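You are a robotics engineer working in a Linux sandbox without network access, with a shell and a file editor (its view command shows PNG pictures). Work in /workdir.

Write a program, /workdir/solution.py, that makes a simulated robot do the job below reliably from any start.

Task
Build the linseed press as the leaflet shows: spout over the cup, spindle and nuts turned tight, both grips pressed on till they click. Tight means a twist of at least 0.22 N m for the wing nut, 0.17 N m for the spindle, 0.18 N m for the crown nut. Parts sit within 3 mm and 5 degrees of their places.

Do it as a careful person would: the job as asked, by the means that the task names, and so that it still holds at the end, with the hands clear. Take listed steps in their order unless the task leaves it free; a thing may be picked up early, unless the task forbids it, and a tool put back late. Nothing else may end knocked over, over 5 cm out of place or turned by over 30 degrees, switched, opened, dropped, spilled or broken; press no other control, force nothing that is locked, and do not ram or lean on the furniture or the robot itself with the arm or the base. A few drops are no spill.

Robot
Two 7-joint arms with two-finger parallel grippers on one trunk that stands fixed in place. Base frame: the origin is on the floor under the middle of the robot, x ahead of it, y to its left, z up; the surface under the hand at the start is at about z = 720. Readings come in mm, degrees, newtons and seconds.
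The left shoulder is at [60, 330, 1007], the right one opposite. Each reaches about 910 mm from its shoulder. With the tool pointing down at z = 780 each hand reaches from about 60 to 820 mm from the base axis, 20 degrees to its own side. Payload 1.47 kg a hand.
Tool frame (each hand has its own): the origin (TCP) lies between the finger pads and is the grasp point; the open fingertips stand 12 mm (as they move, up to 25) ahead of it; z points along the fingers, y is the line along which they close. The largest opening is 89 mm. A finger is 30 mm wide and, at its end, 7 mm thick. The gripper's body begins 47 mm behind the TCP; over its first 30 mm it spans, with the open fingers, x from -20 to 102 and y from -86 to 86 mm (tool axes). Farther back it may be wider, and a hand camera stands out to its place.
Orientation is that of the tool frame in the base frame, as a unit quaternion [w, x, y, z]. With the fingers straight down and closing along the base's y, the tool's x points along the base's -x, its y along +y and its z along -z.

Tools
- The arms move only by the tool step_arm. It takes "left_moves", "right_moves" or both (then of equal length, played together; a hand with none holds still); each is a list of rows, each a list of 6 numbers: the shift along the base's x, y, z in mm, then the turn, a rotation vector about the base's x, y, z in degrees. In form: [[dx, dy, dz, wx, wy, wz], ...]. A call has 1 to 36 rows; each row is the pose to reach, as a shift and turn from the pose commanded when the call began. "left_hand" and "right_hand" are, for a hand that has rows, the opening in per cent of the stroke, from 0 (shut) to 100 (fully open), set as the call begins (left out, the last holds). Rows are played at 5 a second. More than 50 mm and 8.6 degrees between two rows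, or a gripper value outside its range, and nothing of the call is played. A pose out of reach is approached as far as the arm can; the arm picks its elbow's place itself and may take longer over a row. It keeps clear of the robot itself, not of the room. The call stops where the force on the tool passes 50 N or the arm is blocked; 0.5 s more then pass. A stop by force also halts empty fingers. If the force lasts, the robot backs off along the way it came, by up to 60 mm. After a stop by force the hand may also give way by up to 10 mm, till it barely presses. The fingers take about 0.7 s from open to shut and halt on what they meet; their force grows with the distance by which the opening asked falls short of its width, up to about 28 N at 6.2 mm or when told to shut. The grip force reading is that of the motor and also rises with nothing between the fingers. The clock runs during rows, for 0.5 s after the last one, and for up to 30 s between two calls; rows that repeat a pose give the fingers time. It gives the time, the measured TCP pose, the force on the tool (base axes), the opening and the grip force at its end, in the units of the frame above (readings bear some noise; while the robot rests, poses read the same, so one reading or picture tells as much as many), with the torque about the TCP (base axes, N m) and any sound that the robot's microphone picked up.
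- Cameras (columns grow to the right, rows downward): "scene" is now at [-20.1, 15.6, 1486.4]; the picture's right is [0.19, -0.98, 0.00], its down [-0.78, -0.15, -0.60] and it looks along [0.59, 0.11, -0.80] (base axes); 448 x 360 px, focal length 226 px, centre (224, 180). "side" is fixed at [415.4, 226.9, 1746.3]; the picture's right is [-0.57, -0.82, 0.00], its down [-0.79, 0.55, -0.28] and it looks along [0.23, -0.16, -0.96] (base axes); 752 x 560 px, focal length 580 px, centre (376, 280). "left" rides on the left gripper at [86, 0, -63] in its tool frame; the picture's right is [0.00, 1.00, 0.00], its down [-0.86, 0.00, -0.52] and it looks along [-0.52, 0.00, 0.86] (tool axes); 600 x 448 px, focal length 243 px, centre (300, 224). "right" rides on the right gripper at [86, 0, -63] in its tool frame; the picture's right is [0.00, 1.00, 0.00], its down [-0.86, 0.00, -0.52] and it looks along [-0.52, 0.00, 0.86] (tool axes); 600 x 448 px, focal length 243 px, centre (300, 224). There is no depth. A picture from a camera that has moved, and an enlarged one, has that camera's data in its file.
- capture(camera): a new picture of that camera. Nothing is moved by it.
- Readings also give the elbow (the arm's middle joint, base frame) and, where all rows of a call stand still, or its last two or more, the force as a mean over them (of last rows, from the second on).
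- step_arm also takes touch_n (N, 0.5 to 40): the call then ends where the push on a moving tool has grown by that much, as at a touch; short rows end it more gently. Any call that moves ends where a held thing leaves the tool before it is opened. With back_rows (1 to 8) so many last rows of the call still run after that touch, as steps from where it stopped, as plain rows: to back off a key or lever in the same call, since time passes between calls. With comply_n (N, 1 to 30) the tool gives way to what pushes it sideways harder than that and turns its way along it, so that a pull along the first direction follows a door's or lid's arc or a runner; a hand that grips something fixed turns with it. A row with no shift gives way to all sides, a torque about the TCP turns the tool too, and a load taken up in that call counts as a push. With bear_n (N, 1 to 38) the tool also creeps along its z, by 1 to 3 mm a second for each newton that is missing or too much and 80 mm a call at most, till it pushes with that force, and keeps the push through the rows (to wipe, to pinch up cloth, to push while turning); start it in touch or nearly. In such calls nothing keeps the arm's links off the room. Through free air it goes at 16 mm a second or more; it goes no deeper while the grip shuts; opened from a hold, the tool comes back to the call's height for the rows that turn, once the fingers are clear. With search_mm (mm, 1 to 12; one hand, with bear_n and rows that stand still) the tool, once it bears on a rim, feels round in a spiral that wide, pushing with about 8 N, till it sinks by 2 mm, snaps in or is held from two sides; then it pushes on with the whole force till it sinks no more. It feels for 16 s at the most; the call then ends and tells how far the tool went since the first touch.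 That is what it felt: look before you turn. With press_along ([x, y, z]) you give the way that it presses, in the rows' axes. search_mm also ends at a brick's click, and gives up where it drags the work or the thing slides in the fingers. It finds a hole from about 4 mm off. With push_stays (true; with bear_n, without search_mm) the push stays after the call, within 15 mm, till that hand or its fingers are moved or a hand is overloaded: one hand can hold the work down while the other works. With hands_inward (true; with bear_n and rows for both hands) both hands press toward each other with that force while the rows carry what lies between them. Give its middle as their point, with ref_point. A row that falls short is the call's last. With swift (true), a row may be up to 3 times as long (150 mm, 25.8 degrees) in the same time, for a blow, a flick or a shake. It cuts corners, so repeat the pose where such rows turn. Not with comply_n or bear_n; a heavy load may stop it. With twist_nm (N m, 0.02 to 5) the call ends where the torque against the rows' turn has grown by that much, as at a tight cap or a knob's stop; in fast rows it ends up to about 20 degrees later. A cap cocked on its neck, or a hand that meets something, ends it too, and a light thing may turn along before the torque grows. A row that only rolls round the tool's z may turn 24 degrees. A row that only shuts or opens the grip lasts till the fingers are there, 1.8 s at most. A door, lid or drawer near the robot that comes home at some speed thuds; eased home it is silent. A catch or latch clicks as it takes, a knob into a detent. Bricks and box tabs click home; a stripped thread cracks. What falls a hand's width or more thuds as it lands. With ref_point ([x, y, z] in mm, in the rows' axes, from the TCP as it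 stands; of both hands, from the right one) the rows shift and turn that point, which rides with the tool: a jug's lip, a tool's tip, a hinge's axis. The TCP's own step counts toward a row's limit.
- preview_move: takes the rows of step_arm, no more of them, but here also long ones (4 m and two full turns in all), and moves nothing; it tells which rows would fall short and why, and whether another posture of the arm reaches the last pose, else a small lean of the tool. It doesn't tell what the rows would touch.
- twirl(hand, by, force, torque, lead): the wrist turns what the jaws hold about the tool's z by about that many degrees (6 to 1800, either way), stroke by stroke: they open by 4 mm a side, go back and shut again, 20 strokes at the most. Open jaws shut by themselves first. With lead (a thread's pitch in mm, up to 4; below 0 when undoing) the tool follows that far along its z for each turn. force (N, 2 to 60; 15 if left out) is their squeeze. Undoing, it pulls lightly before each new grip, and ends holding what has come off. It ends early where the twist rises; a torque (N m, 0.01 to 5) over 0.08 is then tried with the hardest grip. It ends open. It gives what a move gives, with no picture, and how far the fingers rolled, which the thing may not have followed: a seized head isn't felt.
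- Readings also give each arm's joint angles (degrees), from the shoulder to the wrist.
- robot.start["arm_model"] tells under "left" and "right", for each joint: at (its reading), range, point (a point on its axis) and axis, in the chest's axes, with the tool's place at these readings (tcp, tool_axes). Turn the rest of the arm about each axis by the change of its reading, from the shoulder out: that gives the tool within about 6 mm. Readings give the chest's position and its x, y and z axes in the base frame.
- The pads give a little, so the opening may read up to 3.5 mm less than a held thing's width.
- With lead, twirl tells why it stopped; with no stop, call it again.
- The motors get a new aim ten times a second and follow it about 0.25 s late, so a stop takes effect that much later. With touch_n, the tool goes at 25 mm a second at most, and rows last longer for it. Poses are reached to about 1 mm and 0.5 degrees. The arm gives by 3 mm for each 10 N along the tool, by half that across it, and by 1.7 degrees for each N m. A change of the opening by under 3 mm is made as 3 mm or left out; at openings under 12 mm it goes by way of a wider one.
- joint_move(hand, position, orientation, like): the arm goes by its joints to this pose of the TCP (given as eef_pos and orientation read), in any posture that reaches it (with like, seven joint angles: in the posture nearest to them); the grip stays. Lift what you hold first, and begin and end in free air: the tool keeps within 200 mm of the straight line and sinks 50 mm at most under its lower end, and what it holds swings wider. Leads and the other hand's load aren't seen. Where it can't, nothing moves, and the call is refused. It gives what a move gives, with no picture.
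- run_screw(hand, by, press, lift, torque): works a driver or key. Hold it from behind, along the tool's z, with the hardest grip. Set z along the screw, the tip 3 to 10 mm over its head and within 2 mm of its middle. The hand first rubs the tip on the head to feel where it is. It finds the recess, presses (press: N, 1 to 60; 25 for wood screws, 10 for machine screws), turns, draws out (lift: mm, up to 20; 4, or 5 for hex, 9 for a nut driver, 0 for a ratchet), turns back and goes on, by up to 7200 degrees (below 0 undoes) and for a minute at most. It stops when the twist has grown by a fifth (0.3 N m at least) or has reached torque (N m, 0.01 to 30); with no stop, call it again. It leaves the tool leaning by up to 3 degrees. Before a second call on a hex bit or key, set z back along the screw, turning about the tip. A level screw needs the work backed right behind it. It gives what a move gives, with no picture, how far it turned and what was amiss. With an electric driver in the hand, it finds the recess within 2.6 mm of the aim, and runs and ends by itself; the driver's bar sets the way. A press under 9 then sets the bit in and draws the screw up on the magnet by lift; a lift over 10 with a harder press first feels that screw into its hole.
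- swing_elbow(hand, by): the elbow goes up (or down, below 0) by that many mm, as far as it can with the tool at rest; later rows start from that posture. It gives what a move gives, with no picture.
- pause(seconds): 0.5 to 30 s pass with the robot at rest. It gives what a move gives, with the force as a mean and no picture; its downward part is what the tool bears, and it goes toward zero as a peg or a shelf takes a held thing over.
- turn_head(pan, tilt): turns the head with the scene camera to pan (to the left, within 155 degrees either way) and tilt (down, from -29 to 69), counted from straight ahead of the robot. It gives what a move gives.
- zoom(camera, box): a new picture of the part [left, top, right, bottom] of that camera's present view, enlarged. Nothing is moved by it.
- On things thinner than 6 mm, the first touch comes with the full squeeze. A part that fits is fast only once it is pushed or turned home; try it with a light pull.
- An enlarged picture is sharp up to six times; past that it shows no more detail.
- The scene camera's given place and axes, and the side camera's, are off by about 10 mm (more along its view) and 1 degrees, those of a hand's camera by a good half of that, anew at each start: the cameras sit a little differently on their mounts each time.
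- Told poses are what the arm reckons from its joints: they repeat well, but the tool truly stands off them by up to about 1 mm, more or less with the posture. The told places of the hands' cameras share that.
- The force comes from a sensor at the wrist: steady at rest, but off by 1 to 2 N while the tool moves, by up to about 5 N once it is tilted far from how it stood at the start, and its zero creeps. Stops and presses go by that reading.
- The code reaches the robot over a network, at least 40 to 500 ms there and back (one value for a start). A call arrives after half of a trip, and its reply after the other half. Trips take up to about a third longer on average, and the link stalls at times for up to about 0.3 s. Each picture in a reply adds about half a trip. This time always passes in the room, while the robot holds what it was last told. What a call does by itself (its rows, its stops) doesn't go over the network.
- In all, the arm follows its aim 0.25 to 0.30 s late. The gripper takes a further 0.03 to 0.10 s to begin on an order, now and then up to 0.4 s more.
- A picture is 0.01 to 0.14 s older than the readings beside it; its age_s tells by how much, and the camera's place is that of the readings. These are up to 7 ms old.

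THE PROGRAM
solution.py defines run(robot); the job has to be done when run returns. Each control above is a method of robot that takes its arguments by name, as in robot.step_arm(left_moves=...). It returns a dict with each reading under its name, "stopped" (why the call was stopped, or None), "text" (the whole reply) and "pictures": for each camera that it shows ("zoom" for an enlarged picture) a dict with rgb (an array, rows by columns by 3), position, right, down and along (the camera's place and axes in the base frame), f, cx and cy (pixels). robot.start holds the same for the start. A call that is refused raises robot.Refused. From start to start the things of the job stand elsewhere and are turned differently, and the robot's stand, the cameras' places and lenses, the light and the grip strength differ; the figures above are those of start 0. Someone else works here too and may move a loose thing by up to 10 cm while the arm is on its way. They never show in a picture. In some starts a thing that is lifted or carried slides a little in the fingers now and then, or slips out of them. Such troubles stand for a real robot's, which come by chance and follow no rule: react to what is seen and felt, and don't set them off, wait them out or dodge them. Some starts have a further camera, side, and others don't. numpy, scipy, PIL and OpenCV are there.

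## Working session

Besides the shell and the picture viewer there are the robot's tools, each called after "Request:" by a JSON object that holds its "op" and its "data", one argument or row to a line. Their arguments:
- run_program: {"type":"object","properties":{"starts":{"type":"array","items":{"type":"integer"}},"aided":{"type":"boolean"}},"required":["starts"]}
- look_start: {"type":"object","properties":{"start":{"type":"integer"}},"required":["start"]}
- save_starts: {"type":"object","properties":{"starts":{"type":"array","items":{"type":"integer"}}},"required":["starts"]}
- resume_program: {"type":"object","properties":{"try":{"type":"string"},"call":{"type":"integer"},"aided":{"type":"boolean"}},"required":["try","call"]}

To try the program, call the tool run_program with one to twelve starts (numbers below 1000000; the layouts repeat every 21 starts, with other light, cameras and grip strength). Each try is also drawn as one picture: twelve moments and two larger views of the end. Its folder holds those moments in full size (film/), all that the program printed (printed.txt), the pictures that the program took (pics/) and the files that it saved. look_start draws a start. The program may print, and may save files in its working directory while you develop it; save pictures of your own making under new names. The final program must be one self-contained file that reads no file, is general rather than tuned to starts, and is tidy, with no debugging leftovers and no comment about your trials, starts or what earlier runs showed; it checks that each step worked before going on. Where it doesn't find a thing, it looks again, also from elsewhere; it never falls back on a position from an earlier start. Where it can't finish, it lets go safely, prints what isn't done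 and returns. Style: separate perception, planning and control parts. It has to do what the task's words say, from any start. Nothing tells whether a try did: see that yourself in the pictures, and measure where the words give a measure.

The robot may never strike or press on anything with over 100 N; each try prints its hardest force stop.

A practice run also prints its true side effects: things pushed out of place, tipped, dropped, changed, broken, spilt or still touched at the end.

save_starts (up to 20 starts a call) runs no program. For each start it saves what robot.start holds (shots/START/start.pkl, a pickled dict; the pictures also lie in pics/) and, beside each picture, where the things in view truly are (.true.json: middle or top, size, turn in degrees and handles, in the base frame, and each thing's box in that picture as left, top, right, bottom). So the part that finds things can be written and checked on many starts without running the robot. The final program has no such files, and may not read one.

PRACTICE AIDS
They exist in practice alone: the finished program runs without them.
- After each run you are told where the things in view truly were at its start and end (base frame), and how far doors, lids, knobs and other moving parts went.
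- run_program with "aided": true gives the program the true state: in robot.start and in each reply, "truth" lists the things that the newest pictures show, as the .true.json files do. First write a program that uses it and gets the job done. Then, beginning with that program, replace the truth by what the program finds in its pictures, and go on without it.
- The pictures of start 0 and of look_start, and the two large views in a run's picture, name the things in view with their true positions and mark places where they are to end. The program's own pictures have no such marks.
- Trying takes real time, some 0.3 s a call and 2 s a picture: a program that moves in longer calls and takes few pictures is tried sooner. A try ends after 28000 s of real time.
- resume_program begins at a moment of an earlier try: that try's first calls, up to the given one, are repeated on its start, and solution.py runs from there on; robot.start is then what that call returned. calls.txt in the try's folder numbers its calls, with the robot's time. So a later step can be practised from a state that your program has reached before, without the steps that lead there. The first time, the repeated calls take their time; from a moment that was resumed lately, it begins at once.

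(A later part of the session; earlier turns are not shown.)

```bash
    """The tool pose from which the camera at that point looks down on the table, clear of the fingers."""
    axes = turn(z=180) @ DOWN @ turn(y=18)
    return frame(np.array([x, y, z]) - apply(axes, CAMERA_MOUNT[:3, 3]), axes)


class Load:
    """A part between the fingers of an arm, and the plan for it."""

    def __init__(self, arm, thing, plan, in_hand):
        self.arm, self.thing, self.in_hand = arm, thing, in_hand
        self.grasp, self.target, self.opening = plan.grasp, plan.target, plan.release_opening
        self.tries = 0

    @property
    def pose(self):
        return self.arm.pose @ self.in_hand

    @property
    def blocker(self):
        return self.thing.kind.shape, self.pose

    def tool_for(self, pose, period):
        """The tool pose that gives the part this pose, with as little turning as the period allows."""
        now = self.arm.aim @ self.in_hand
        if period:
            pose = min(alike(period, pose), key=lambda other: distance(other, now)[1])
        else:
            pose = frame(pose[:3, 3], rotation(swing(now[:3, 2], pose[:3, 2])) @ now[:3, :3])
        return pose @ inverse(self.in_hand)

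    def aim_at(self, site, terrain):
        """Plans anew for the part as it is held now. Tells whether it can go to the site so."""
        self.grasp = Grasp(inverse(self.in_hand), self.grasp.width)
        (cost,), (self.target,), (self.opening,) = site.rate(self.arm.chain, [self.grasp], terrain, np.array([99.0]))
        return np.isfinite(cost)


class Hands:
    """Both arms at work on the scene. One of them works at a time."""

    def __init__(self, robot):
        self.link = Link(robot)
        self.arms = {side: Arm(self.link, side) for side in ("left", "right")}
        self.chains = {side: arm.chain for side, arm in self.arms.items()}
        self.arm = self.arms["left"]
        self.scene = Scene()
        self.load = None

    def watch(self, stopped):
        """Raises where a move has lost its load, or should have been free and was stopped."""
        load = self.load
        if load and (load.arm.width < load.grasp.width - 6 or "left the tool" in self.link.readings["text"]):
            load.thing.pose, self.load = load.pose, None
            self.scene.lose(load.thing)
            raise Trouble(f"the {load.thing.kind.name} slipped out of the fingers")
        if stopped:
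            raise Trouble(stopped)

    def router(self, arm):
        load = apply(self.load.in_hand, self.load.thing.kind.shape.surface[::5]) if self.load else np.zeros((0, 3))
        return Router(arm.chain, self.scene.terrain(), arm.width, load)

    def come_over(self, arm, goal):
        """Goes to where the way on to the goal is straight."""
        ends = self.router(arm).route(arm.aim, goal)
        if not ends:
            raise Trouble("there is no free way")
        (first, _), (last, angles) = ends
        if distance(arm.aim, first)[0] > 3:
            self.watch(arm.move(first))
        self.watch(arm.swing(last, angles))

    def travel(self, arm, goal):
        self.come_over(arm, goal)
        self.watch(arm.move(goal, 25, settle=2))

    def park(self, arm):
        rest = station(400, 480 * np.sign(arm.chain.shoulder[1]))
        if distance(arm.aim, rest)[0] > 30:
            self.come_over(arm, rest)

    def use(self, side):
        """The arm of that side, with the other one out of its way."""
        for arm in self.arms.values():
            if arm.side != side:
                self.park(arm)
        self.arm = self.arms[side]
        return self.arm

    def back_off(self):
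        """Gets the working hand clear after a trouble: with its load if that comes along, else open."""
        arm, load = self.arm, self.load
        if load:
            points = apply(load.pose, load.thing.kind.shape.surface[::10])
            stopped = arm.rise(max(HOVER - self.scene.terrain().room(points, 1.5).min(), 0), 5, touch_n=15)
            self.watch(None)
            if not stopped or norm(arm.force) < 8:
                return
            load.thing.pose, self.load = load.pose, None
            self.scene.lose(load.thing)
        arm.open_to(min(arm.width + 14, STROKE))
        arm.rise(35, 10)

    def survey(self, first=False):
        """Looks the whole table over. Gives sharp views of it."""
        sharp, whole = [], []
        for arm in self.arms.values():
            if first:
                arm.rise(max(TABLE + 360 - arm.pose[2, 3], 0))
            else:
                self.park(arm)
                arm.open_to(STROKE)
        for x in (750, 440):
            for arm in self.arms.values():
                self.watch(arm.swing_to(station(x, 240 * np.sign(arm.chain.shoulder[1]))))
                if first and x == 750:
                    arm.eye.calibrate()
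                sharp.append(arm.eye.wide())
                if first:
                    whole.append(arm.eye.whole())
        if first:
            self.scene.take_stock(sharp)
            self.scene.unknown = unknown_heights(whole, self.scene.things)
        return sharp

    def look_from(self, spot, ranges, other_than=None, subject=None):
        """Brings a camera to where it sees a spot freely, from another side than a view did. Gives that eye."""
        poses, ways = viewpoints(spot, ranges)
        cameras = poses[:, :3, 3] + poses[:, :3, :3] @ CAMERA_MOUNT[:3, 3]
        costs = 0.04 * np.degrees(np.arccos(np.clip(-ways[:, 2], -1, 1))) + 0.008 * np.linalg.norm(cameras - spot, axis=1)
        if other_than:
            costs += 0.3 * np.maximum(40 - np.degrees(np.arccos(np.clip(ways @ unit(spot - other_than.eye), -1, 1))), 0)
        options = []
        for arm in [self.load.arm] if self.load else self.arms.values():
            totals = costs + self.router(arm).rate(poses) + 0.003 * np.linalg.norm(poses[:, :3, 3] - arm.aim[:3, 3], axis=1)
            options += [(totals[k], k, arm.side) for k in np.argsort(totals)[:40] if np.isfinite(totals[k])]
        if not options:
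            raise Trouble("no camera gets a view of that spot")
        patch = spot + [(0, 0, 8), (12, 0, 8), (-12, 0, 8), (0, 12, 8), (0, -12, 8)]
        near = [(shape, inverse(pose)) for shape, pose in self.scene.blockers(subject) if norm((pose[:3, 3] - spot)[:2]) < 200]

        def cost(option):
            hidden = [shape.hides(apply(back, patch), apply(back, cameras[option[1]])) for shape, back in near]
            return option[0] + 6 * np.any([np.zeros(len(patch)), *hidden], axis=0).mean()

        _, k, side = min(options, key=cost)
        arm = self.use(side)
        self.travel(arm, poses[k])
        if not self.load and arm.width < 45:
            arm.open_to(STROKE)
        return arm.eye

    def two_views(self, spot, radius, subject=None):
        """Close views of all within the radius of a spot, from two sides."""
        views = []
        for _ in range(2):
            eye = self.look_from(spot, (170 + radius, 250 + radius), views[0] if views else None, subject)
            views.append(eye.close_up(spot[None], radius, self.scene.blockers(subject)))
        return views

    def examine(self, kind, spot, guesses=()):
        """The part of that kind that lies in whatever way on the surface at a spot, or None."""
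        views = self.two_views(spot + 8 * Z, kind.shape.radius + 25)
        fit = identify(views, kind, spot, guesses)
        return fit and Thing(kind, fit.pose, fit.score, studied=True)

    def search(self, kind, near):
        """Seeks a part: round a spot, then all over the table. Gives it, unless taking stock has found it."""
        count, tried = self.scene.missing().get(kind, 0), []
        for look in (lambda: [self.look_from(np.append(near[:2], TABLE), (380, 440)).wide()], self.survey):
            views = look()
            self.scene.take_stock(views, except_for=kind)
            if self.scene.missing().get(kind, 0) < max(count, 1):
                return None
            fresh = [spot for spot in self.scene.hints(views, kind, near) if all(norm(spot - other) > 15 for other in tried)]
            for spot in fresh[:3]:
                tried.append(spot)
                thing = self.examine(kind, spot)
                if thing:
                    return thing
        raise Trouble(f"the {kind.name} is nowhere to be seen")

    def find_press(self):
        """Seeks the base round where it was."""
        scene, base = self.scene, self.scene.base
        eye = self.look_from(base.pose[:3, 3] + 20 * Z, (420, 480), subject=base)
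        held = [self.load.blocker] if self.load else []
        poses = [turned_about(base.pose, base.middle, angle * Z) for angle in range(-48, 49, 4)]
        fit = locate([eye.whole(held)], BASE.shape, poses, 130, (4, 4, 0.7, 0, 0, 3), keep=6)
        if fit.evidence > 10:
            scene.move_base(fit.pose)
        if not scene.look_at_press(eye, held):
            raise Trouble("the base is nowhere to be seen")

    def plan(self, thing, target, budget=60.0):
        terrain = self.scene.terrain(without=thing)
        return plan_transfer(thing.kind, picking_site(thing, terrain), target, terrain, self.chains, budget)

    def grip(self, arm, goal, plan, kind):
        """Comes down over a part, in the plane of the pads, and shuts the fingers on it."""
        up = unit(Z - goal[2, 1] * goal[:3, 1])
        self.watch(arm.move(moved(goal, 40 * up), 15, opening=plan.pick_opening))
        if arm.move(goal, 5, settle=1, touch_n=5) and arm.pose[2, 3] > goal[2, 3] + 1.5:
            raise Trouble(f"the fingers met something beside the {kind.name}")
        arm.open_to(plan.grasp.width - kind.give if kind.give else 0)
        if not -4.5 < arm.width - plan.grasp.width < 2:
            raise Trouble(f"the {kind.name} is not properly between the fingers")

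    def take(self, thing, plan):
        """Looks at the thing from over it, grips it as planned and lifts it."""
        scene, grasp, before = self.scene, plan.grasp, thing.pose
        arm, rise = self.use(plan.side), picking_site(thing, scene.terrain(without=thing)).rise
        if arm.width < STROKE - 3:
            arm.open_to(STROKE)
        self.travel(arm, shift(z=rise) @ plan.source @ grasp.pose)
        if not scene.look_at(arm.eye, thing):
            scene.lose(thing)
            raise Trouble(f"the {thing.kind.name} is not where it was")
        if max(distance(before, thing.pose)) > 9:
            raise Trouble(f"the {thing.kind.name} has moved")
        source = thing.pose @ inverse(before) @ plan.source
        try:
            self.grip(arm, source @ grasp.pose, plan, thing.kind)
        except Trouble:
            scene.lose(thing)
            raise
        scene.loose.remove(thing)
        in_hand = inverse(arm.pose) @ source
        self.load = Load(arm, thing, plan, moved(in_hand, (inverse(grasp.pose) - in_hand)[1, 3] * Y))
        self.watch(arm.rise(rise, 10))

    def carry_over(self, pose):
        """Carries the load, low over the table as far as may be, to where it can come straight down to a pose."""
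        arm, goal = self.arm, pose @ inverse(self.load.in_hand)
        foot = self.router(arm).foot(arm.aim, goal)
        if foot is not None:
            self.come_over(arm, foot)
        self.come_over(arm, goal)

    def look_in_hand(self):
        """Follows the load as it slides in the fingers."""
        load, arm = self.load, self.arm
        view = arm.eye.close_up(apply(load.pose, load.thing.kind.shape.surface[::20]), 8, self.scene.blockers())
        fit = sight_in_hand(view, load.thing.kind, arm.pose, load.in_hand)
        if fit.sure:
            load.in_hand = inverse(arm.pose) @ fit.pose

    def let_go(self, rise):
        load, self.load = self.load, None
        load.thing.pose = load.pose
        self.arm.open_to(load.opening)
        self.arm.rise(rise, 15, settle=1)

    def set_down(self):
        """Sets the load on the table as planned."""
        load, arm = self.load, self.arm
        thing, pose = load.thing, load.target
        self.travel(arm, shift(z=25) @ pose @ inverse(load.in_hand))
        self.look_in_hand()
        goal = load.tool_for(pose, thing.kind.period)
        self.watch(arm.move(shift(z=10) @ goal, 10))
        arm.move(shift(z=-3) @ goal, 1.5, touch_n=3)
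        self.watch(None)
        self.let_go(45)
        tips_upright = lean(pose) < 40
        thing.pose = frame((*pose[:2, 3], TABLE), rotation(swing(pose[:3, 2], Z)) @ pose[:3, :3]) if tips_upright else pose
        thing.studied = False
        self.scene.add(thing)

    def put_aside(self):
        """Frees the hand of its load: onto a bare spot, or else back to where it lay."""
        load, terrain = self.load, self.scene.terrain()
        if not load.aim_at(staging_site(load.thing, terrain), terrain):
            load.target, load.opening = load.thing.pose, load.grasp.opening(RELEASE_GAPS[-1])
        self.set_down()

    def move_aside(self, thing):
        """Lays a part where it is easier to take. Tells whether there is a way to."""
        plan = self.plan(thing, staging_site(thing, self.scene.terrain(without=thing)))
        if plan:
            self.take(thing, plan)
            self.set_down()
        return bool(plan)

    def draw_near(self, thing):
        """Turns a long part between the fingers and draws it nearer over the table. Tells whether there is a way to."""
        scene = self.scene
        found = straddle(thing, scene.terrain(), self.chains)
        if not found:
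            return False
        arm, goal, middle = self.use(found[0]), found[1], thing.middle
        arm.open_to(STROKE)
        self.travel(arm, shift(z=40) @ goal)
        if scene.look_at(arm.eye, thing):
            goal = moved(goal, (thing.middle - middle) * (1, 1, 0))
            arm.move(goal, 5, settle=1, touch_n=5)
            arm.open_to(0)
            points, way = thing.points[::10], -heading(bearing(middle - arm.chain.shoulder))
            terrain = scene.terrain(without=thing)
            free = [terrain.room(points + length * way + 15 * Z, 12).min() > 0 for length in range(20, 101, 10)]
            length = 10 * (free + [False]).index(False)
            arm.move(moved(arm.aim, length * way + 2 * Z), 5)
            thing.pose = moved(thing.pose, length * way)
            arm.open_to(arm.width + 20)
            arm.rise(40, 10)
        scene.lose(thing)
        return True
E
cat > src/l_fitter.py <<'E'


# =============================================================================
# Control: fitting a part to the press
# =============================================================================

class Fitter:
    """Puts parts in, screws or presses them home, and checks that they sit."""

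    def __init__(self, hands):
        self.hands, self.scene = hands, hands.scene

    def read_turn(self, step):
        """Finds how the guide of this step stands turned."""
        carrier, shape = step.carrier(self.scene), step.turned
        views = self.hands.two_views(apply(carrier.pose, shape.middle), shape.radius + 8, carrier)
        rough = [fit for view in views
                 for fit in sweep(view, shape, [carrier.pose @ turn(z=angle) for angle in range(0, 180, 4)], 2.5, keep=4)]
        fit = max((refine_in_all(views, shape, fit.pose, (1, 1, 1, 0, 0, 5)) for fit in rough), key=lambda fit: fit.score)
        carrier.pose = frame(carrier.pose[:3, 3], fit.pose)

    def line_up(self, step):
        """Looks at the held part and its guide. Gives the pose that the part is to have."""
        hands, scene, load = self.hands, self.scene, self.hands.load
        hands.look_in_hand()
        length, angle = distance(load.in_hand, inverse(load.grasp.pose))
        if length > 5 or angle > 8:
            raise Trouble(f"the {step.kind.name} has slid in the fingers")
        guide = step.guide_pose(scene)
        view = hands.arm.eye.close_up(apply(guide, step.guide.surface[::20]), 5,
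                                      scene.blockers(step.carrier(scene)) + [load.blocker])
        turning = {BASE.shape: 1.5, RODS: 0.6, BAR.shape: 1.5}.get(step.guide, 0)
        fit = follow(view, step.guide, guide, 5, (1.5, 1.5, 0.4, 0, 0, turning))
        if fit.sure:
            return fit.pose @ step.seat
        if fit.points > 60 and fit.score < 0.45 and not load.tries:
            hands.find_press()
            raise Trouble(f"the place for the {step.kind.name} is not clearly seen")
        return guide @ step.seat

    def lower(self, step, seat):
        """Lowers the held part into its seat, feeling for the way in. Tells how far over the seat it ends."""
        hands, arm = self.hands, self.hands.arm
        goal = hands.load.tool_for(seat, step.period)
        floor = step.short if step.drops else -4

        def height():
            return arm.pose[2, 3] - goal[2, 3]

        def sink_to(level, stride):
            stopped = arm.move(shift(z=level) @ goal, stride, touch_n=4)
            hands.watch(None)
            return stopped

        hands.watch(arm.move(shift(z=step.entry + 5) @ goal, 5, settle=2))
        stopped = sink_to(max(step.entry - 8, floor), 1.5)
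        if not stopped and step.entry - 8 > step.short + 12:
            stopped = sink_to(step.short + 6, 5)
        if not stopped and step.entry - 8 > floor:
            stopped = sink_to(floor, 1.5)
        if stopped and height() > step.short + 2.5:
            arm.play(np.zeros((2, 6)), bear_n=6 if step.kind.give else 8, search_mm=3, press_along=[0, 0, -1])
            hands.watch(None)
        return height()

    def insert(self, step):
        """Brings the load onto its guide. A part with a thread stays in the fingers if they can turn it so."""
        hands, scene, arm, load = self.hands, self.scene, self.hands.arm, self.hands.load
        hover, before = shift(z=step.entry + HOVER) @ load.target, scene.base.pose
        hands.carry_over(hover)
        if not scene.look_at_press(arm.eye, [load.blocker]):
            hands.find_press()
            raise Trouble("the base has moved")
        hands.watch(arm.move(scene.base.pose @ inverse(before) @ hover @ inverse(load.in_hand), 25, settle=2))
        seat = self.line_up(step)
        clicks, height = hands.link.clicks, self.lower(step, seat)
        clicked = step.snaps and hands.link.clicks > clicks
        if not clicked and not step.short - 4.5 < height < step.short + 3:
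            raise Trouble(f"the {step.kind.name} does not go into its place")
        thing, held = load.thing, load.grasp.pose
        standing = frame(seat[:3, 3] + (0 if step.drops or clicked else step.short) * Z,
                         turn(z=yaw(load.pose) if step.thread else yaw(seat)))
        if step.thread and lean(held) > 176 and norm(held[:2, 3]) < 1.5 and load.grasp.width == step.kind.holds[0].width:
            hands.load = None
        else:
            hands.let_go(40)
        thing.pose = standing
        scene.built.append(thing)
        return clicked or not (step.thread or step.snaps)

    def reach_for(self, thing, poses, opening, costs=0.0):
        """Brings the fingers, so far open, over a part of the press and looks. Gives the best of the tool poses."""
        hands, scene, rise = self.hands, self.scene, shift(z=35)
        costs = costs + np.where(hand_clear(poses, (opening,), scene.terrain(without=thing)), 0, np.inf)
        rated = {side: costs + arm.chain.solve(poses)[1] + arm.chain.solve(rise @ poses)[1] + 2 * (arm is not hands.arm)
                 for side, arm in hands.arms.items()}
        side = min(rated, key=lambda side: rated[side].min())
        if not np.isfinite(rated[side].min()):
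            raise Trouble(f"no hand can get over the {thing.kind.name}")
        arm, goal, top = hands.use(side), poses[rated[side].argmin()], thing.kind.shape.high[2] * Z
        hands.travel(arm, rise @ goal)
        view = arm.eye.close_up(thing.points[::20], 10, scene.blockers(thing))
        fit = follow(view, thing.kind.shape, thing.pose, 6, (2, 2, 1.5, 1.5, 1.5, 5 * bool(thing.kind.period)))
        arm.open_to(opening)
        return moved(goal, apply(fit.pose, top) - apply(thing.pose, top)) if fit.sure else goal

    def new_grip(self, thread, centre):
        """Opens the fingers, turns them back round the part, and shuts them upright with the TCP at centre."""
        hands, arm = self.hands, self.hands.arm
        arm.open_to(thread.opening)
        hands.watch(arm.roll(-thread.stroke if thread.stroke == 180 else arm.roll_left - thread.stroke))
        arm.aim = arm.pose
        hands.watch(arm.move(frame(centre, rotation(swing(arm.aim[:3, 2], -Z)) @ arm.aim[:3, :3]), settle=1))
        arm.open_to(0)

    def tighten(self, thread):
        """Turns on in small steps while the twist rises. Tells the twist that two readings bore out."""
        arm, twists = self.hands.arm, [0.0]
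        while len(twists) < 22 and min(twists[-2:]) < thread.aim and (len(twists) < 8 or max(twists) > 0.14):
            self.hands.watch(arm.roll(3))
            twists.append(arm.twist)
        return sorted(twists)[-2]

    def screw(self, step):
        """Turns the part down its thread, stroke by stroke, until it is tight."""
        hands, thing, thread, hold = self.hands, self.scene.built[-1], step.thread, step.kind.holds[0]
        if not -4.5 < hands.arm.width - hold.width < 2:
            poses = fingertips_at(apply(thing.pose, (hold.span[0] + 1.5) * Z), hold.width, yaw(thing.pose) + np.array(hold.turns))
            goal = self.reach_for(thing, poses, thread.opening)
            hands.arm.move(goal, 5, settle=1, touch_n=5)
            hands.arm.open_to(0)
        arm, travel = hands.arm, thing.pose[2, 3] - step.seat_pose(self.scene)[2, 3]
        top, turned, twist = arm.pose[2, 3], 0.0, 0.0
        while twist < 1.25 * thread.enough and turned * thread.pitch < 360 * (travel + 4):
            if not -4.5 < arm.width - hold.width < 6:
                raise Trouble(f"the {step.kind.name} is not properly between the fingers")
            stroke, before = max(arm.roll_left, 10), arm.roll_left
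            sink = np.clip(arm.aim[2, 3] - top + travel, 0, thread.pitch * stroke / 360)
            stopped = arm.roll(stroke, stride=14, twist_nm=0.2, **(dict(sink=sink) if turned else dict(bear_n=3)))
            turned += max(before - arm.roll_left, 20)
            centre = np.append(arm.pose[:2, 3], top - min(turned * thread.pitch / 360, travel))
            thing.pose = frame((*thing.pose[:2, 3], step.seat_pose(self.scene)[2, 3] + travel + centre[2] - top), turn(z=yaw(arm.pose)))
            if stopped and arm.roll_left < 70:
                self.new_grip(thread, centre)
            if stopped:
                twist = max(twist, self.tighten(thread))
            if twist < 1.25 * thread.enough and arm.roll_left < 110:
                self.new_grip(thread, centre)
        if twist < 1.1 * thread.enough:
            raise Trouble(f"the {step.kind.name} does not come tight")
        thing.pose = frame(step.seat_pose(self.scene)[:3, 3], turn(z=yaw(arm.pose)))
        arm.open_to(thread.opening + 10)
        arm.rise(40, settle=1)

    def press(self, step):
        """Presses the part down its pin with the shut fingertips until it clicks."""
        hands, thing = self.hands, self.scene.built[-1]
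        leans, angles = (0, 15, -15, 30), range(0, 360, 30)
        poses = fingertips_at(apply(thing.pose, thing.kind.shape.high[2] * Z), 0, angles, leans)
        goal = self.reach_for(thing, poses, 0, 0.2 * np.abs(np.repeat(leans, len(angles))))
        arm, clicks = hands.arm, hands.link.clicks
        hands.watch(arm.move(shift(z=8) @ goal, 10))
        arm.move(shift(z=-step.short - 4) @ goal, 1.5, touch_n=4)
        while hands.link.clicks == clicks and arm.aim[2, 3] > goal[2, 3] - step.short - 20 and not arm.rise(-2, settle=1):
            pass
        arm.move(shift(z=35) @ goal, 10, opening=None)
        arm.open_to(50)
        if hands.link.clicks == clicks:
            raise Trouble(f"the {step.kind.name} has not clicked")
        thing.pose = step.seat_pose(self.scene)

    def check(self, step):
        """Makes sure that the part sits in its place, with a look from the hand and more looks if need be."""
        hands, scene, thing, kind = self.hands, self.scene, self.scene.built[-1], step.kind
        view = hands.arm.eye.close_up(thing.points[::20], 10, scene.blockers(thing))
        turns = range(-30, 31, 10) if step.thread and kind.period else (0,)
        fit = follow(view, kind.shape, thing.pose, 5, (2, 2, 2, 1.5, 1.5, 4 * bool(kind.period)), turns)
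        height = step.height_of(fit.pose, scene)
        if fit.sure and height is not None and abs(height - 1) < 3.5:
            return
        scene.built.pop()
        try:
            seen = hands.examine(kind, thing.pose[:3, 3], [thing.pose, fit.pose, shift(z=step.short or 4) @ thing.pose])
        finally:
            scene.built.append(thing)
        height = seen and step.height_of(seen.pose, scene)
        if (fit.score > 0.35 and not seen) or (height is not None and abs(height - 1) < 3.5):
            return
        if height is None or not (step.thread or step.snaps):
            scene.lose(thing)
        else:
            thing.pose = seen.pose
        raise Trouble(f"the {kind.name} does not sit in its place")
E
git -C /workdir status >/dev/null 2>&1; rm src/l_job.py
cat > src/m_job.py <<'E'


# =============================================================================
# Control: the job
# =============================================================================

ATTEMPTS = 9  # for each step


class Job:
    """Goes through the leaflet step by step, and looks and tries again after any trouble."""

    def __init__(self, robot):
        self.hands = Hands(robot)
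        self.scene = self.hands.scene
        self.fitter = Fitter(self.hands)
        self.done = 0

    def persist(self, action, *arguments):
        for attempt in range(ATTEMPTS):
            try:
                if attempt:
                    self.hands.back_off()
                return action(*arguments)
            except Trouble:
                if attempt == ATTEMPTS - 1:
                    raise

    def find_lost(self, step):
        """Seeks what has slipped or is gone. The part for this step may have dropped onto its guide."""
        hands, scene = self.hands, self.scene
        while scene.lost and not hands.load:
            kind, near = scene.lost[0]
            seat, thing = step.seat_pose(scene), None
            if kind is step.kind and norm((near - seat[:3, 3])[:2]) < 25:
                guesses = [shift(z=height) @ seat @ turn(z=angle) for height in {0, step.short}
                           for angle in range(0, kind.period if step.thread and kind.period else 1, 15)]
                thing = hands.examine(kind, seat[:3, 3], guesses)
            thing = thing or hands.search(kind, near)
            scene.lost.pop(0)
            height = thing and step.height_of(thing.pose, scene)
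            if kind is step.kind and height is not None and -4 < height < (0 if step.drops else step.short) + 4.5:
                thing.pose = frame(seat[:3, 3] + max(height - 1, 0) * Z * bool(step.thread or step.snaps),
                                   turn(z=yaw(thing.pose if step.thread else seat)))
                scene.built.append(thing)
            elif thing:
                scene.add(thing)

    def free(self, things):
        """Does something to make one of these parts easier to take. Tells whether there was anything to do."""
        hands = self.hands
        if any(hands.move_aside(thing) for thing in things):
            return True
        for thing in things:
            gaps = [(np.linalg.norm(other.points[::20, :2] - thing.middle[:2], axis=1).min() - thing.kind.shape.radius, other)
                    for other in self.scene.loose if other is not thing and other.kind.holds]
            if any(hands.move_aside(other) for gap, other in sorted(gaps, key=lambda entry: entry[0]) if gap < 25):
                return True
        return any(hands.draw_near(thing) for thing in things if thing.kind.period == 180 or 60 < lean(thing.pose) < 120)

    def fetch(self, step):
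        """Gets a part for this step into a hand, with a grasp that suits its seat."""
        hands, scene = self.hands, self.scene
        for turn_number in range(5):
            things = [thing for thing in scene.loose if thing.kind is step.kind]
            if not things:
                scene.lost.append((step.kind, scene.base.middle))
            if scene.lost:
                raise Trouble(f"the {step.kind.name} has to be sought")
            plans = [(hands.plan(thing, step.site(scene)), thing) for thing in things]
            plan, thing = min(((plan, thing) for plan, thing in plans if plan), key=lambda entry: entry[0].cost, default=(None, None))
            easy = plan and (turn_number or plan.cost < 18 + 0.1 * lean(thing.pose))
            if easy or (plan and not hands.move_aside(thing)):
                return hands.take(thing, plan)
            if not plan and not self.free(things):
                break
        raise Trouble(f"there is no way to take the {step.kind.name}")

    def attempt(self, step):
        hands, scene, fitter = self.hands, self.scene, self.fitter
        load, home = hands.load, False
        if load:
            load.tries += 1
            if load.thing.kind is not step.kind or load.tries > 2 or not load.aim_at(step.site(scene), scene.terrain()):
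                hands.put_aside()
        self.find_lost(step)
        if len(scene.built) == self.done:
            if not hands.load:
                if step.turned:
                    fitter.read_turn(step)
                self.fetch(step)
            home = fitter.insert(step)
        if step.thread:
            fitter.screw(step)
        elif step.snaps and not home:
            fitter.press(step)
        fitter.check(step)

    def do(self, step):
        self.persist(self.attempt, step)
        self.done += 1

    def prepare(self):
        self.hands.survey(first=True)
        if not self.scene.base:
            raise Trouble("the base is nowhere to be seen")

    def clear_off(self):
        """Lets go safely of anything held and takes both hands away."""
        hands = self.hands
        if hands.load:
            hands.put_aside()
        hands.park(hands.arm)
        for arm in hands.arms.values():
            hands.park(arm)

    def run(self):
        try:
            if not self.scene.base:
                self.prepare()
            for step in STEPS[self.done:]:
                self.do(step)
            print("The press is built.")
        except Trouble as trouble:
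            print(f"Stopped because {trouble}. Not fitted:", ", ".join(step.kind.name for step in STEPS[self.done:]))
            self.hands.back_off()
        try:
            self.persist(self.clear_off)
        except Trouble as trouble:
            print(f"The hands could not be taken away because {trouble}.")


def run(robot):
    Job(robot).run()
E
python3 - <<'E'
def sub(path, old, new, count=1):
    s=open(path).read()
    assert old in s, (path, old[:60])
    open(path,'w').write(s.replace(old,new,count))
p='/workdir/dev/hooks.py'
sub(p,"loose=[(t.kind.name, t.pose, t.score) for t in sc.loose], unknown=sc.unknown)","loose=[(t.kind.name, t.pose, t.score) for t in sc.loose], unknown=sc.unknown, lost=[(k.name, p) for k, p in sc.lost])")
sub(p,"sc.unknown = d['unknown']; return sc","sc.unknown = d['unknown']; sc.lost = [(KIND[n], p) for n, p in d.get('lost', [])]; return sc")
sub(p,"'w', r[h + '_gripper_width'],","'w', r[h + '_gripper_width'], *(('gf', r[h + '_gripper_force']) if h + '_hand' in k else ()),")
open('/workdir/dev/run.py','w').write('''
def _wrap_fit(name):
    f = globals()[name]
    def g(views, shape, pose, *a, **k):
        DEPTH[0] += 1
        try: fit = f(views, shape, pose, *a, **k)
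        finally: DEPTH[0] -= 1
        caller = sys._getframe(1).f_code.co_name
        if not DEPTH[0] and caller not in ('sight', 'score_in', 'calibrate'):
            vs = views if isinstance(views, list) else [views]
            sh = shape.shape if isinstance(shape, Kind) else shape
            nm = next((k_.name for k_ in KINDS if k_.shape is sh), 'guide')
            if name == 'identify':
                LOG('  FIT identify', nm, 'spot', pose, *((f'{fit.score:.2f} n={fit.points}', 'mid', apply(fit.pose, sh.middle), 'lean %.0f' % lean(fit.pose)) if fit else ('NONE',)))
                for i, v in enumerate(vs): DRAW(v, [(sh, fit.pose)] if fit else [], f'identify{i} {nm}: {fit and round(fit.score, 2)}')
                return fit
            p0 = pose @ a[0] if name == 'sight_in_hand' else (pose[0] if isinstance(pose, list) else pose)
            d = apply(fit.pose, sh.middle) - apply(p0, sh.middle); w = rotation_vector(fit.pose @ inverse(p0))
            LOG('  FIT', caller, nm, f'{fit.score:.2f} n={fit.points}', 'at', fit.pose[:3, 3].round(1), 'd', d.round(1), 'w', w.round(1), *(('yaw %.1f' % yaw(fit.pose),) if name == 'refine_in_all' else ()))
            if name != 'refine_in_all': DRAW(vs[0], [(sh, fit.pose)], f'{caller} {nm}: {fit.score:.2f}')
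        return fit
    globals()[name] = g
DEPTH = [0]
for _n in ('refine', 'locate', 'sight_in_hand', 'follow', 'identify', 'refine_in_all'): _wrap_fit(_n)
_plan = plan_transfer
def plan_transfer(kind, *a, **k):
    t = time.process_time(); p = _plan(kind, *a, **k)
    LOG('PLAN', kind.name, f'{time.process_time()-t:.1f}s', p and (p.side, round(float(p.cost), 1), 'lean', round(180 - lean(p.source @ p.grasp.pose)), round(180 - lean(p.target @ p.grasp.pose)), 'tcp', p.grasp.pose[:3, 3].round().tolist(), 'w', p.grasp.width, 'from', p.source[:3, 3].round().tolist(), 'to', p.target[:3, 3].round().tolist(), round(lean(p.target)), float(p.pick_opening), float(p.release_opening)))
    return p
def _log_result(cls, name, fmt):
    f = getattr(cls, name)
    def g(self, *a, **k):
        r = f(self, *a, **k); LOG('  ' + name.upper(), fmt(self, r, *a)); return r
    setattr(cls, name, g)
_log_result(Fitter, 'lower', lambda s, r, step, seat: f'{r:.1f} (short {step.short})')
_log_result(Fitter, 'tighten', lambda s, r, t: f'{r:.2f}')
_log_result(Scene, 'hints', lambda s, r, *a: [p.round().tolist() for p in r[:5]])
_log_result(Scene, 'take_stock', lambda s, r, *a: {k.name: n for k, n in s.missing().items()})
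_log_result(Eye, 'calibrate', lambda s, r: f'{r:.2f}')
_T = Trouble.__init__
TROUBLES = []
def _ti(self, *a):
    LOG('TROUBLE', *a); TROUBLES.append(f'{CALLS[0]}:' + ' '.join(str(a[0]).replace('the ', '').split()[:4])); _T(self, *a)
Trouble.__init__ = _ti
_do = Job.do
class Enough(BaseException): pass
def checkpoint(job):
    h = job.hands; l = h.load
    pickle.dump(dict(scene=dump_scene(job.scene), mounts={s: a_.eye.mount for s, a_ in h.arms.items()}, aims={s: a_.aim for s, a_ in h.arms.items()}, start=ORIG[0], calls=CALLS[0], done=job.done, arm=h.arm.side,
                     load=l and (l.thing.kind.name, l.thing.pose, l.in_hand, l.grasp.pose, l.grasp.width, l.target, l.opening, l.tries)), open(f'ck_{CALLS[0]}.pkl', 'wb'))
def _do2(self, step, *a, **k):
    JOB[0] = self; checkpoint(self)
    LOG('=========== STEP', self.done, step.kind.name, 'cpu %.0f' % time.process_time(), 'wall %.0f' % (time.time() - T0))
    if self.done >= CFG.get('until', 99): raise Enough()
    return _do(self, step, *a, **k)
Job.do = _do2
_back = Hands.back_off
def _back2(self):
    if JOB[0]: checkpoint(JOB[0])
    if len(TROUBLES) > CFG.get('troubles', 12): raise Enough()
    return _back(self)
Hands.back_off = _back2
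CFG = json.load(open('/workdir/dev/cfg.json')); ORIG = [None]; JOB = [None]; T0 = time.time()
def run(robot):
    ck = pickle.load(open('/workdir/runs/' + CFG['resume'], 'rb')) if CFG.get('resume') else None
    ORIG[0] = ck['start'] if ck else dict(robot.start)
    spy = Spy(robot, ORIG[0]); job = JOB[0] = Job(spy); h = job.hands
    try:
        if ck:
            CALLS[0] = ck['calls']; job.scene.__dict__.update(load_scene(ck['scene']).__dict__)
            job.done = ck.get('done', len(job.scene.built)); h.arm = h.arms[ck.get('arm', 'right')]
            for s, a in h.arms.items(): a.eye.mount = ck['mounts'][s]
            CALLS[0] += 1; h.link.readings = robot.pause(seconds=0.5)
            for s, a in h.arms.items(): a.aim = ck['aims'][s] if 'aims' in ck else a.pose
            if ck.get('load'):
                n, p, ih, gp, gw, tg, op, tr = ck['load']
                h.load = Load(h.arm, Thing(KIND[n], p), Transfer(0, h.arm.side, Grasp(gp, gw), p, 0, tg, op), ih); h.load.tries = tr
            if CFG.get('back'): h.back_off()
        if CFG.get('script'): exec(open('/workdir/dev/' + CFG['script']).read(), dict(globals(), job=job, hands=h, scene=job.scene, robot=spy))
        else: job.run()
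    except Enough: pass
    except Exception:
        LOG(traceback.format_exc()); print(traceback.format_exc()[-150:])
    checkpoint(job)
    print('done', job.done, 'calls', CALLS[0], 'cpu %.0f' % time.process_time(), 'wall %.0f' % (time.time() - T0), TROUBLES)
''')
E
./mk '{"resume":"014_start5/ck_325.pkl"}'; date
```

```text
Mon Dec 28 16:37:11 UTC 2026
```

Request:
{"op": "resume_program", "data": {
  "try": "014_start5",
  "call": 325,
  "aided": true
}}

```text
start 5: the program ran to its end; ended at 1718 s after 648 calls; force stops 0; side effects: none; picture: runs/026_start5/film.png
truly, at the start (base frame, mm): press base middle [569.0, 43.0, 811.0], turned -91.0 degrees; catch cup middle [450.0, 272.0, 736.0], turned -147.0 degrees; drip pan middle [741.0, 189.0, 729.0], turned 174.0 degrees; drain plate middle [700.0, 390.0, 726.0], turned -176.0 degrees; cage ring middle [326.0, 230.0, 731.0], turned 92.0 degrees; cage ring middle [614.0, 244.0, 731.0], turned 67.0 degrees; cage ring middle [665.0, 467.0, 731.0], turned 167.0 degrees; linseed puck middle [517.0, 191.0, 732.0], turned 81.0 degrees; press piston middle [379.0, -215.0, 738.0], turned 125.0 degrees; crosshead middle [594.0, -212.0, 732.0], turned -50.0 degrees; pillar middle [710.0, -129.0, 794.0], turned -82.0 degrees; thick washer middle [648.0, -107.0, 723.0], turned 63.0 degrees; pillar middle [727.0, -247.0, 794.0], turned -82.0 degrees; thick washer middle [447.0, -99.0, 723.0], turned 20.0 degrees; turning bar middle [451.0, 26.0, 734.0], turned 90.0 degrees; wing nut middle [459.0, -199.0, 730.0], turned 141.0 degrees
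truly, at the end (base frame, mm): press base middle [569.0, 43.0, 811.0], turned -91.0 degrees; catch cup middle [515.0, 44.0, 751.0], turned -149.0 degrees; drip pan middle [582.0, 42.0, 781.0], turned -91.0 degrees; cage ring middle [594.0, 44.0, 787.0], turned 49.0 degrees; cage ring middle [595.0, 44.0, 823.0], turned 36.0 degrees; cage ring middle [594.0, 44.0, 805.0], turned 89.0 degrees; press piston middle [594.0, 44.0, 830.0], turned 155.0 degrees; crosshead middle [593.0, 42.0, 872.0], turned 89.0 degrees; pillar middle [595.0, 110.0, 797.0], turned -48.0 degrees; pillar middle [592.0, -26.0, 797.0], turned -46.0 degrees; thick washer middle [596.0, 111.0, 881.0], turned 47.0 degrees; turning bar middle [593.0, 43.0, 930.0], turned 160.0 degrees; wing nut middle [596.0, 110.0, 894.0], turned 139.0 degrees; wing nut middle [592.0, -26.0, 894.0], turned -59.0 degrees; spindle middle [593.0, 42.0, 895.0], turned 161.0 degrees; crown nut middle [593.0, 42.0, 937.0], turned -98.0 degrees
Stopped because the grip has not clicked. Not fitted: grip, grip
done 18 calls 969 cpu 19 wall 2605 ['531:joint_move was refused: it', '726:joint_move was refused: it', '729:joint_move was refused: it', '729:joint_move was refused: it', '731:grip slipped out of', '794:grip has not clicked', '819:grip has not clicked', '844:grip has not clicked', '869:grip has not clicked', '894:grip has not clicked', '919:grip has not clicked', '944:grip has not clicked', '969:grip has not clicked']
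```

```bash
cd /workdir && ls && wc -l src/*.py && ls tries 2>/dev/null | tail -5; cat lg | head -30; cat mk
```

```text
dev
lg
mk
pics
runs
shots
solution.py
src
start0
   291 src/a_geometry.py
   181 src/b_parts.py
   270 src/c_edges.py
   253 src/d_detect.py
   131 src/e_eyes.py
   185 src/f_planning.py
   201 src/g_grasps.py
   113 src/h_arms.py
   127 src/i_scene.py
    76 src/j_steps.py
   314 src/k_hands.py
   193 src/l_fitter.py
   134 src/m_job.py
  2469 total
#!/bin/bash
# usage: lg RUNDIR [from call] [to call] [grep -E filter]; N= lines, W= width
awk -v a=${2:-0} -v b=${3:-99999} '{n=$1; gsub(/[\[\]]/,"",n); if ($1 ~ /^\[[0-9]+\]/) {on=(n+0>=a && n+0<=b)}; if (on) print}' /workdir/runs/$1/log.txt | sed -E "s/\[ +/[/g; s/ +\]/]/g; s/  +/ /g; s/, / /g; s/step_arm/s/; s/joint_move/J/; s/ -?0\. -?0\. -?0\.\]/]/; s/ q *$//; s/ q \| *$//; s/'//g; s/STOP in row [0-9]+ \([a-z]+ hand\):/STOP/; s/; the commanded pose now lies on the row.s line as far along as the tool got//; s/(left|right)_hand/hand/" | grep -v '^ *~~\|^ *\^^' | grep -E "${4:-.}" | cut -c1-${W:-190} | head -${N:-60}
#!/bin/bash
# usage: mk '{"until":3}'  -> dev build;  mk final -> final build
cd /workdir
if [ "$1" = final ]; then cat src/*.py > solution.py; else echo "${1:-{\}}" > dev/cfg.json; cat src/*.py dev/hooks.py dev/run.py > solution.py; fi
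python3 -m py_compile solution.py && rm -rf __pycache__
```

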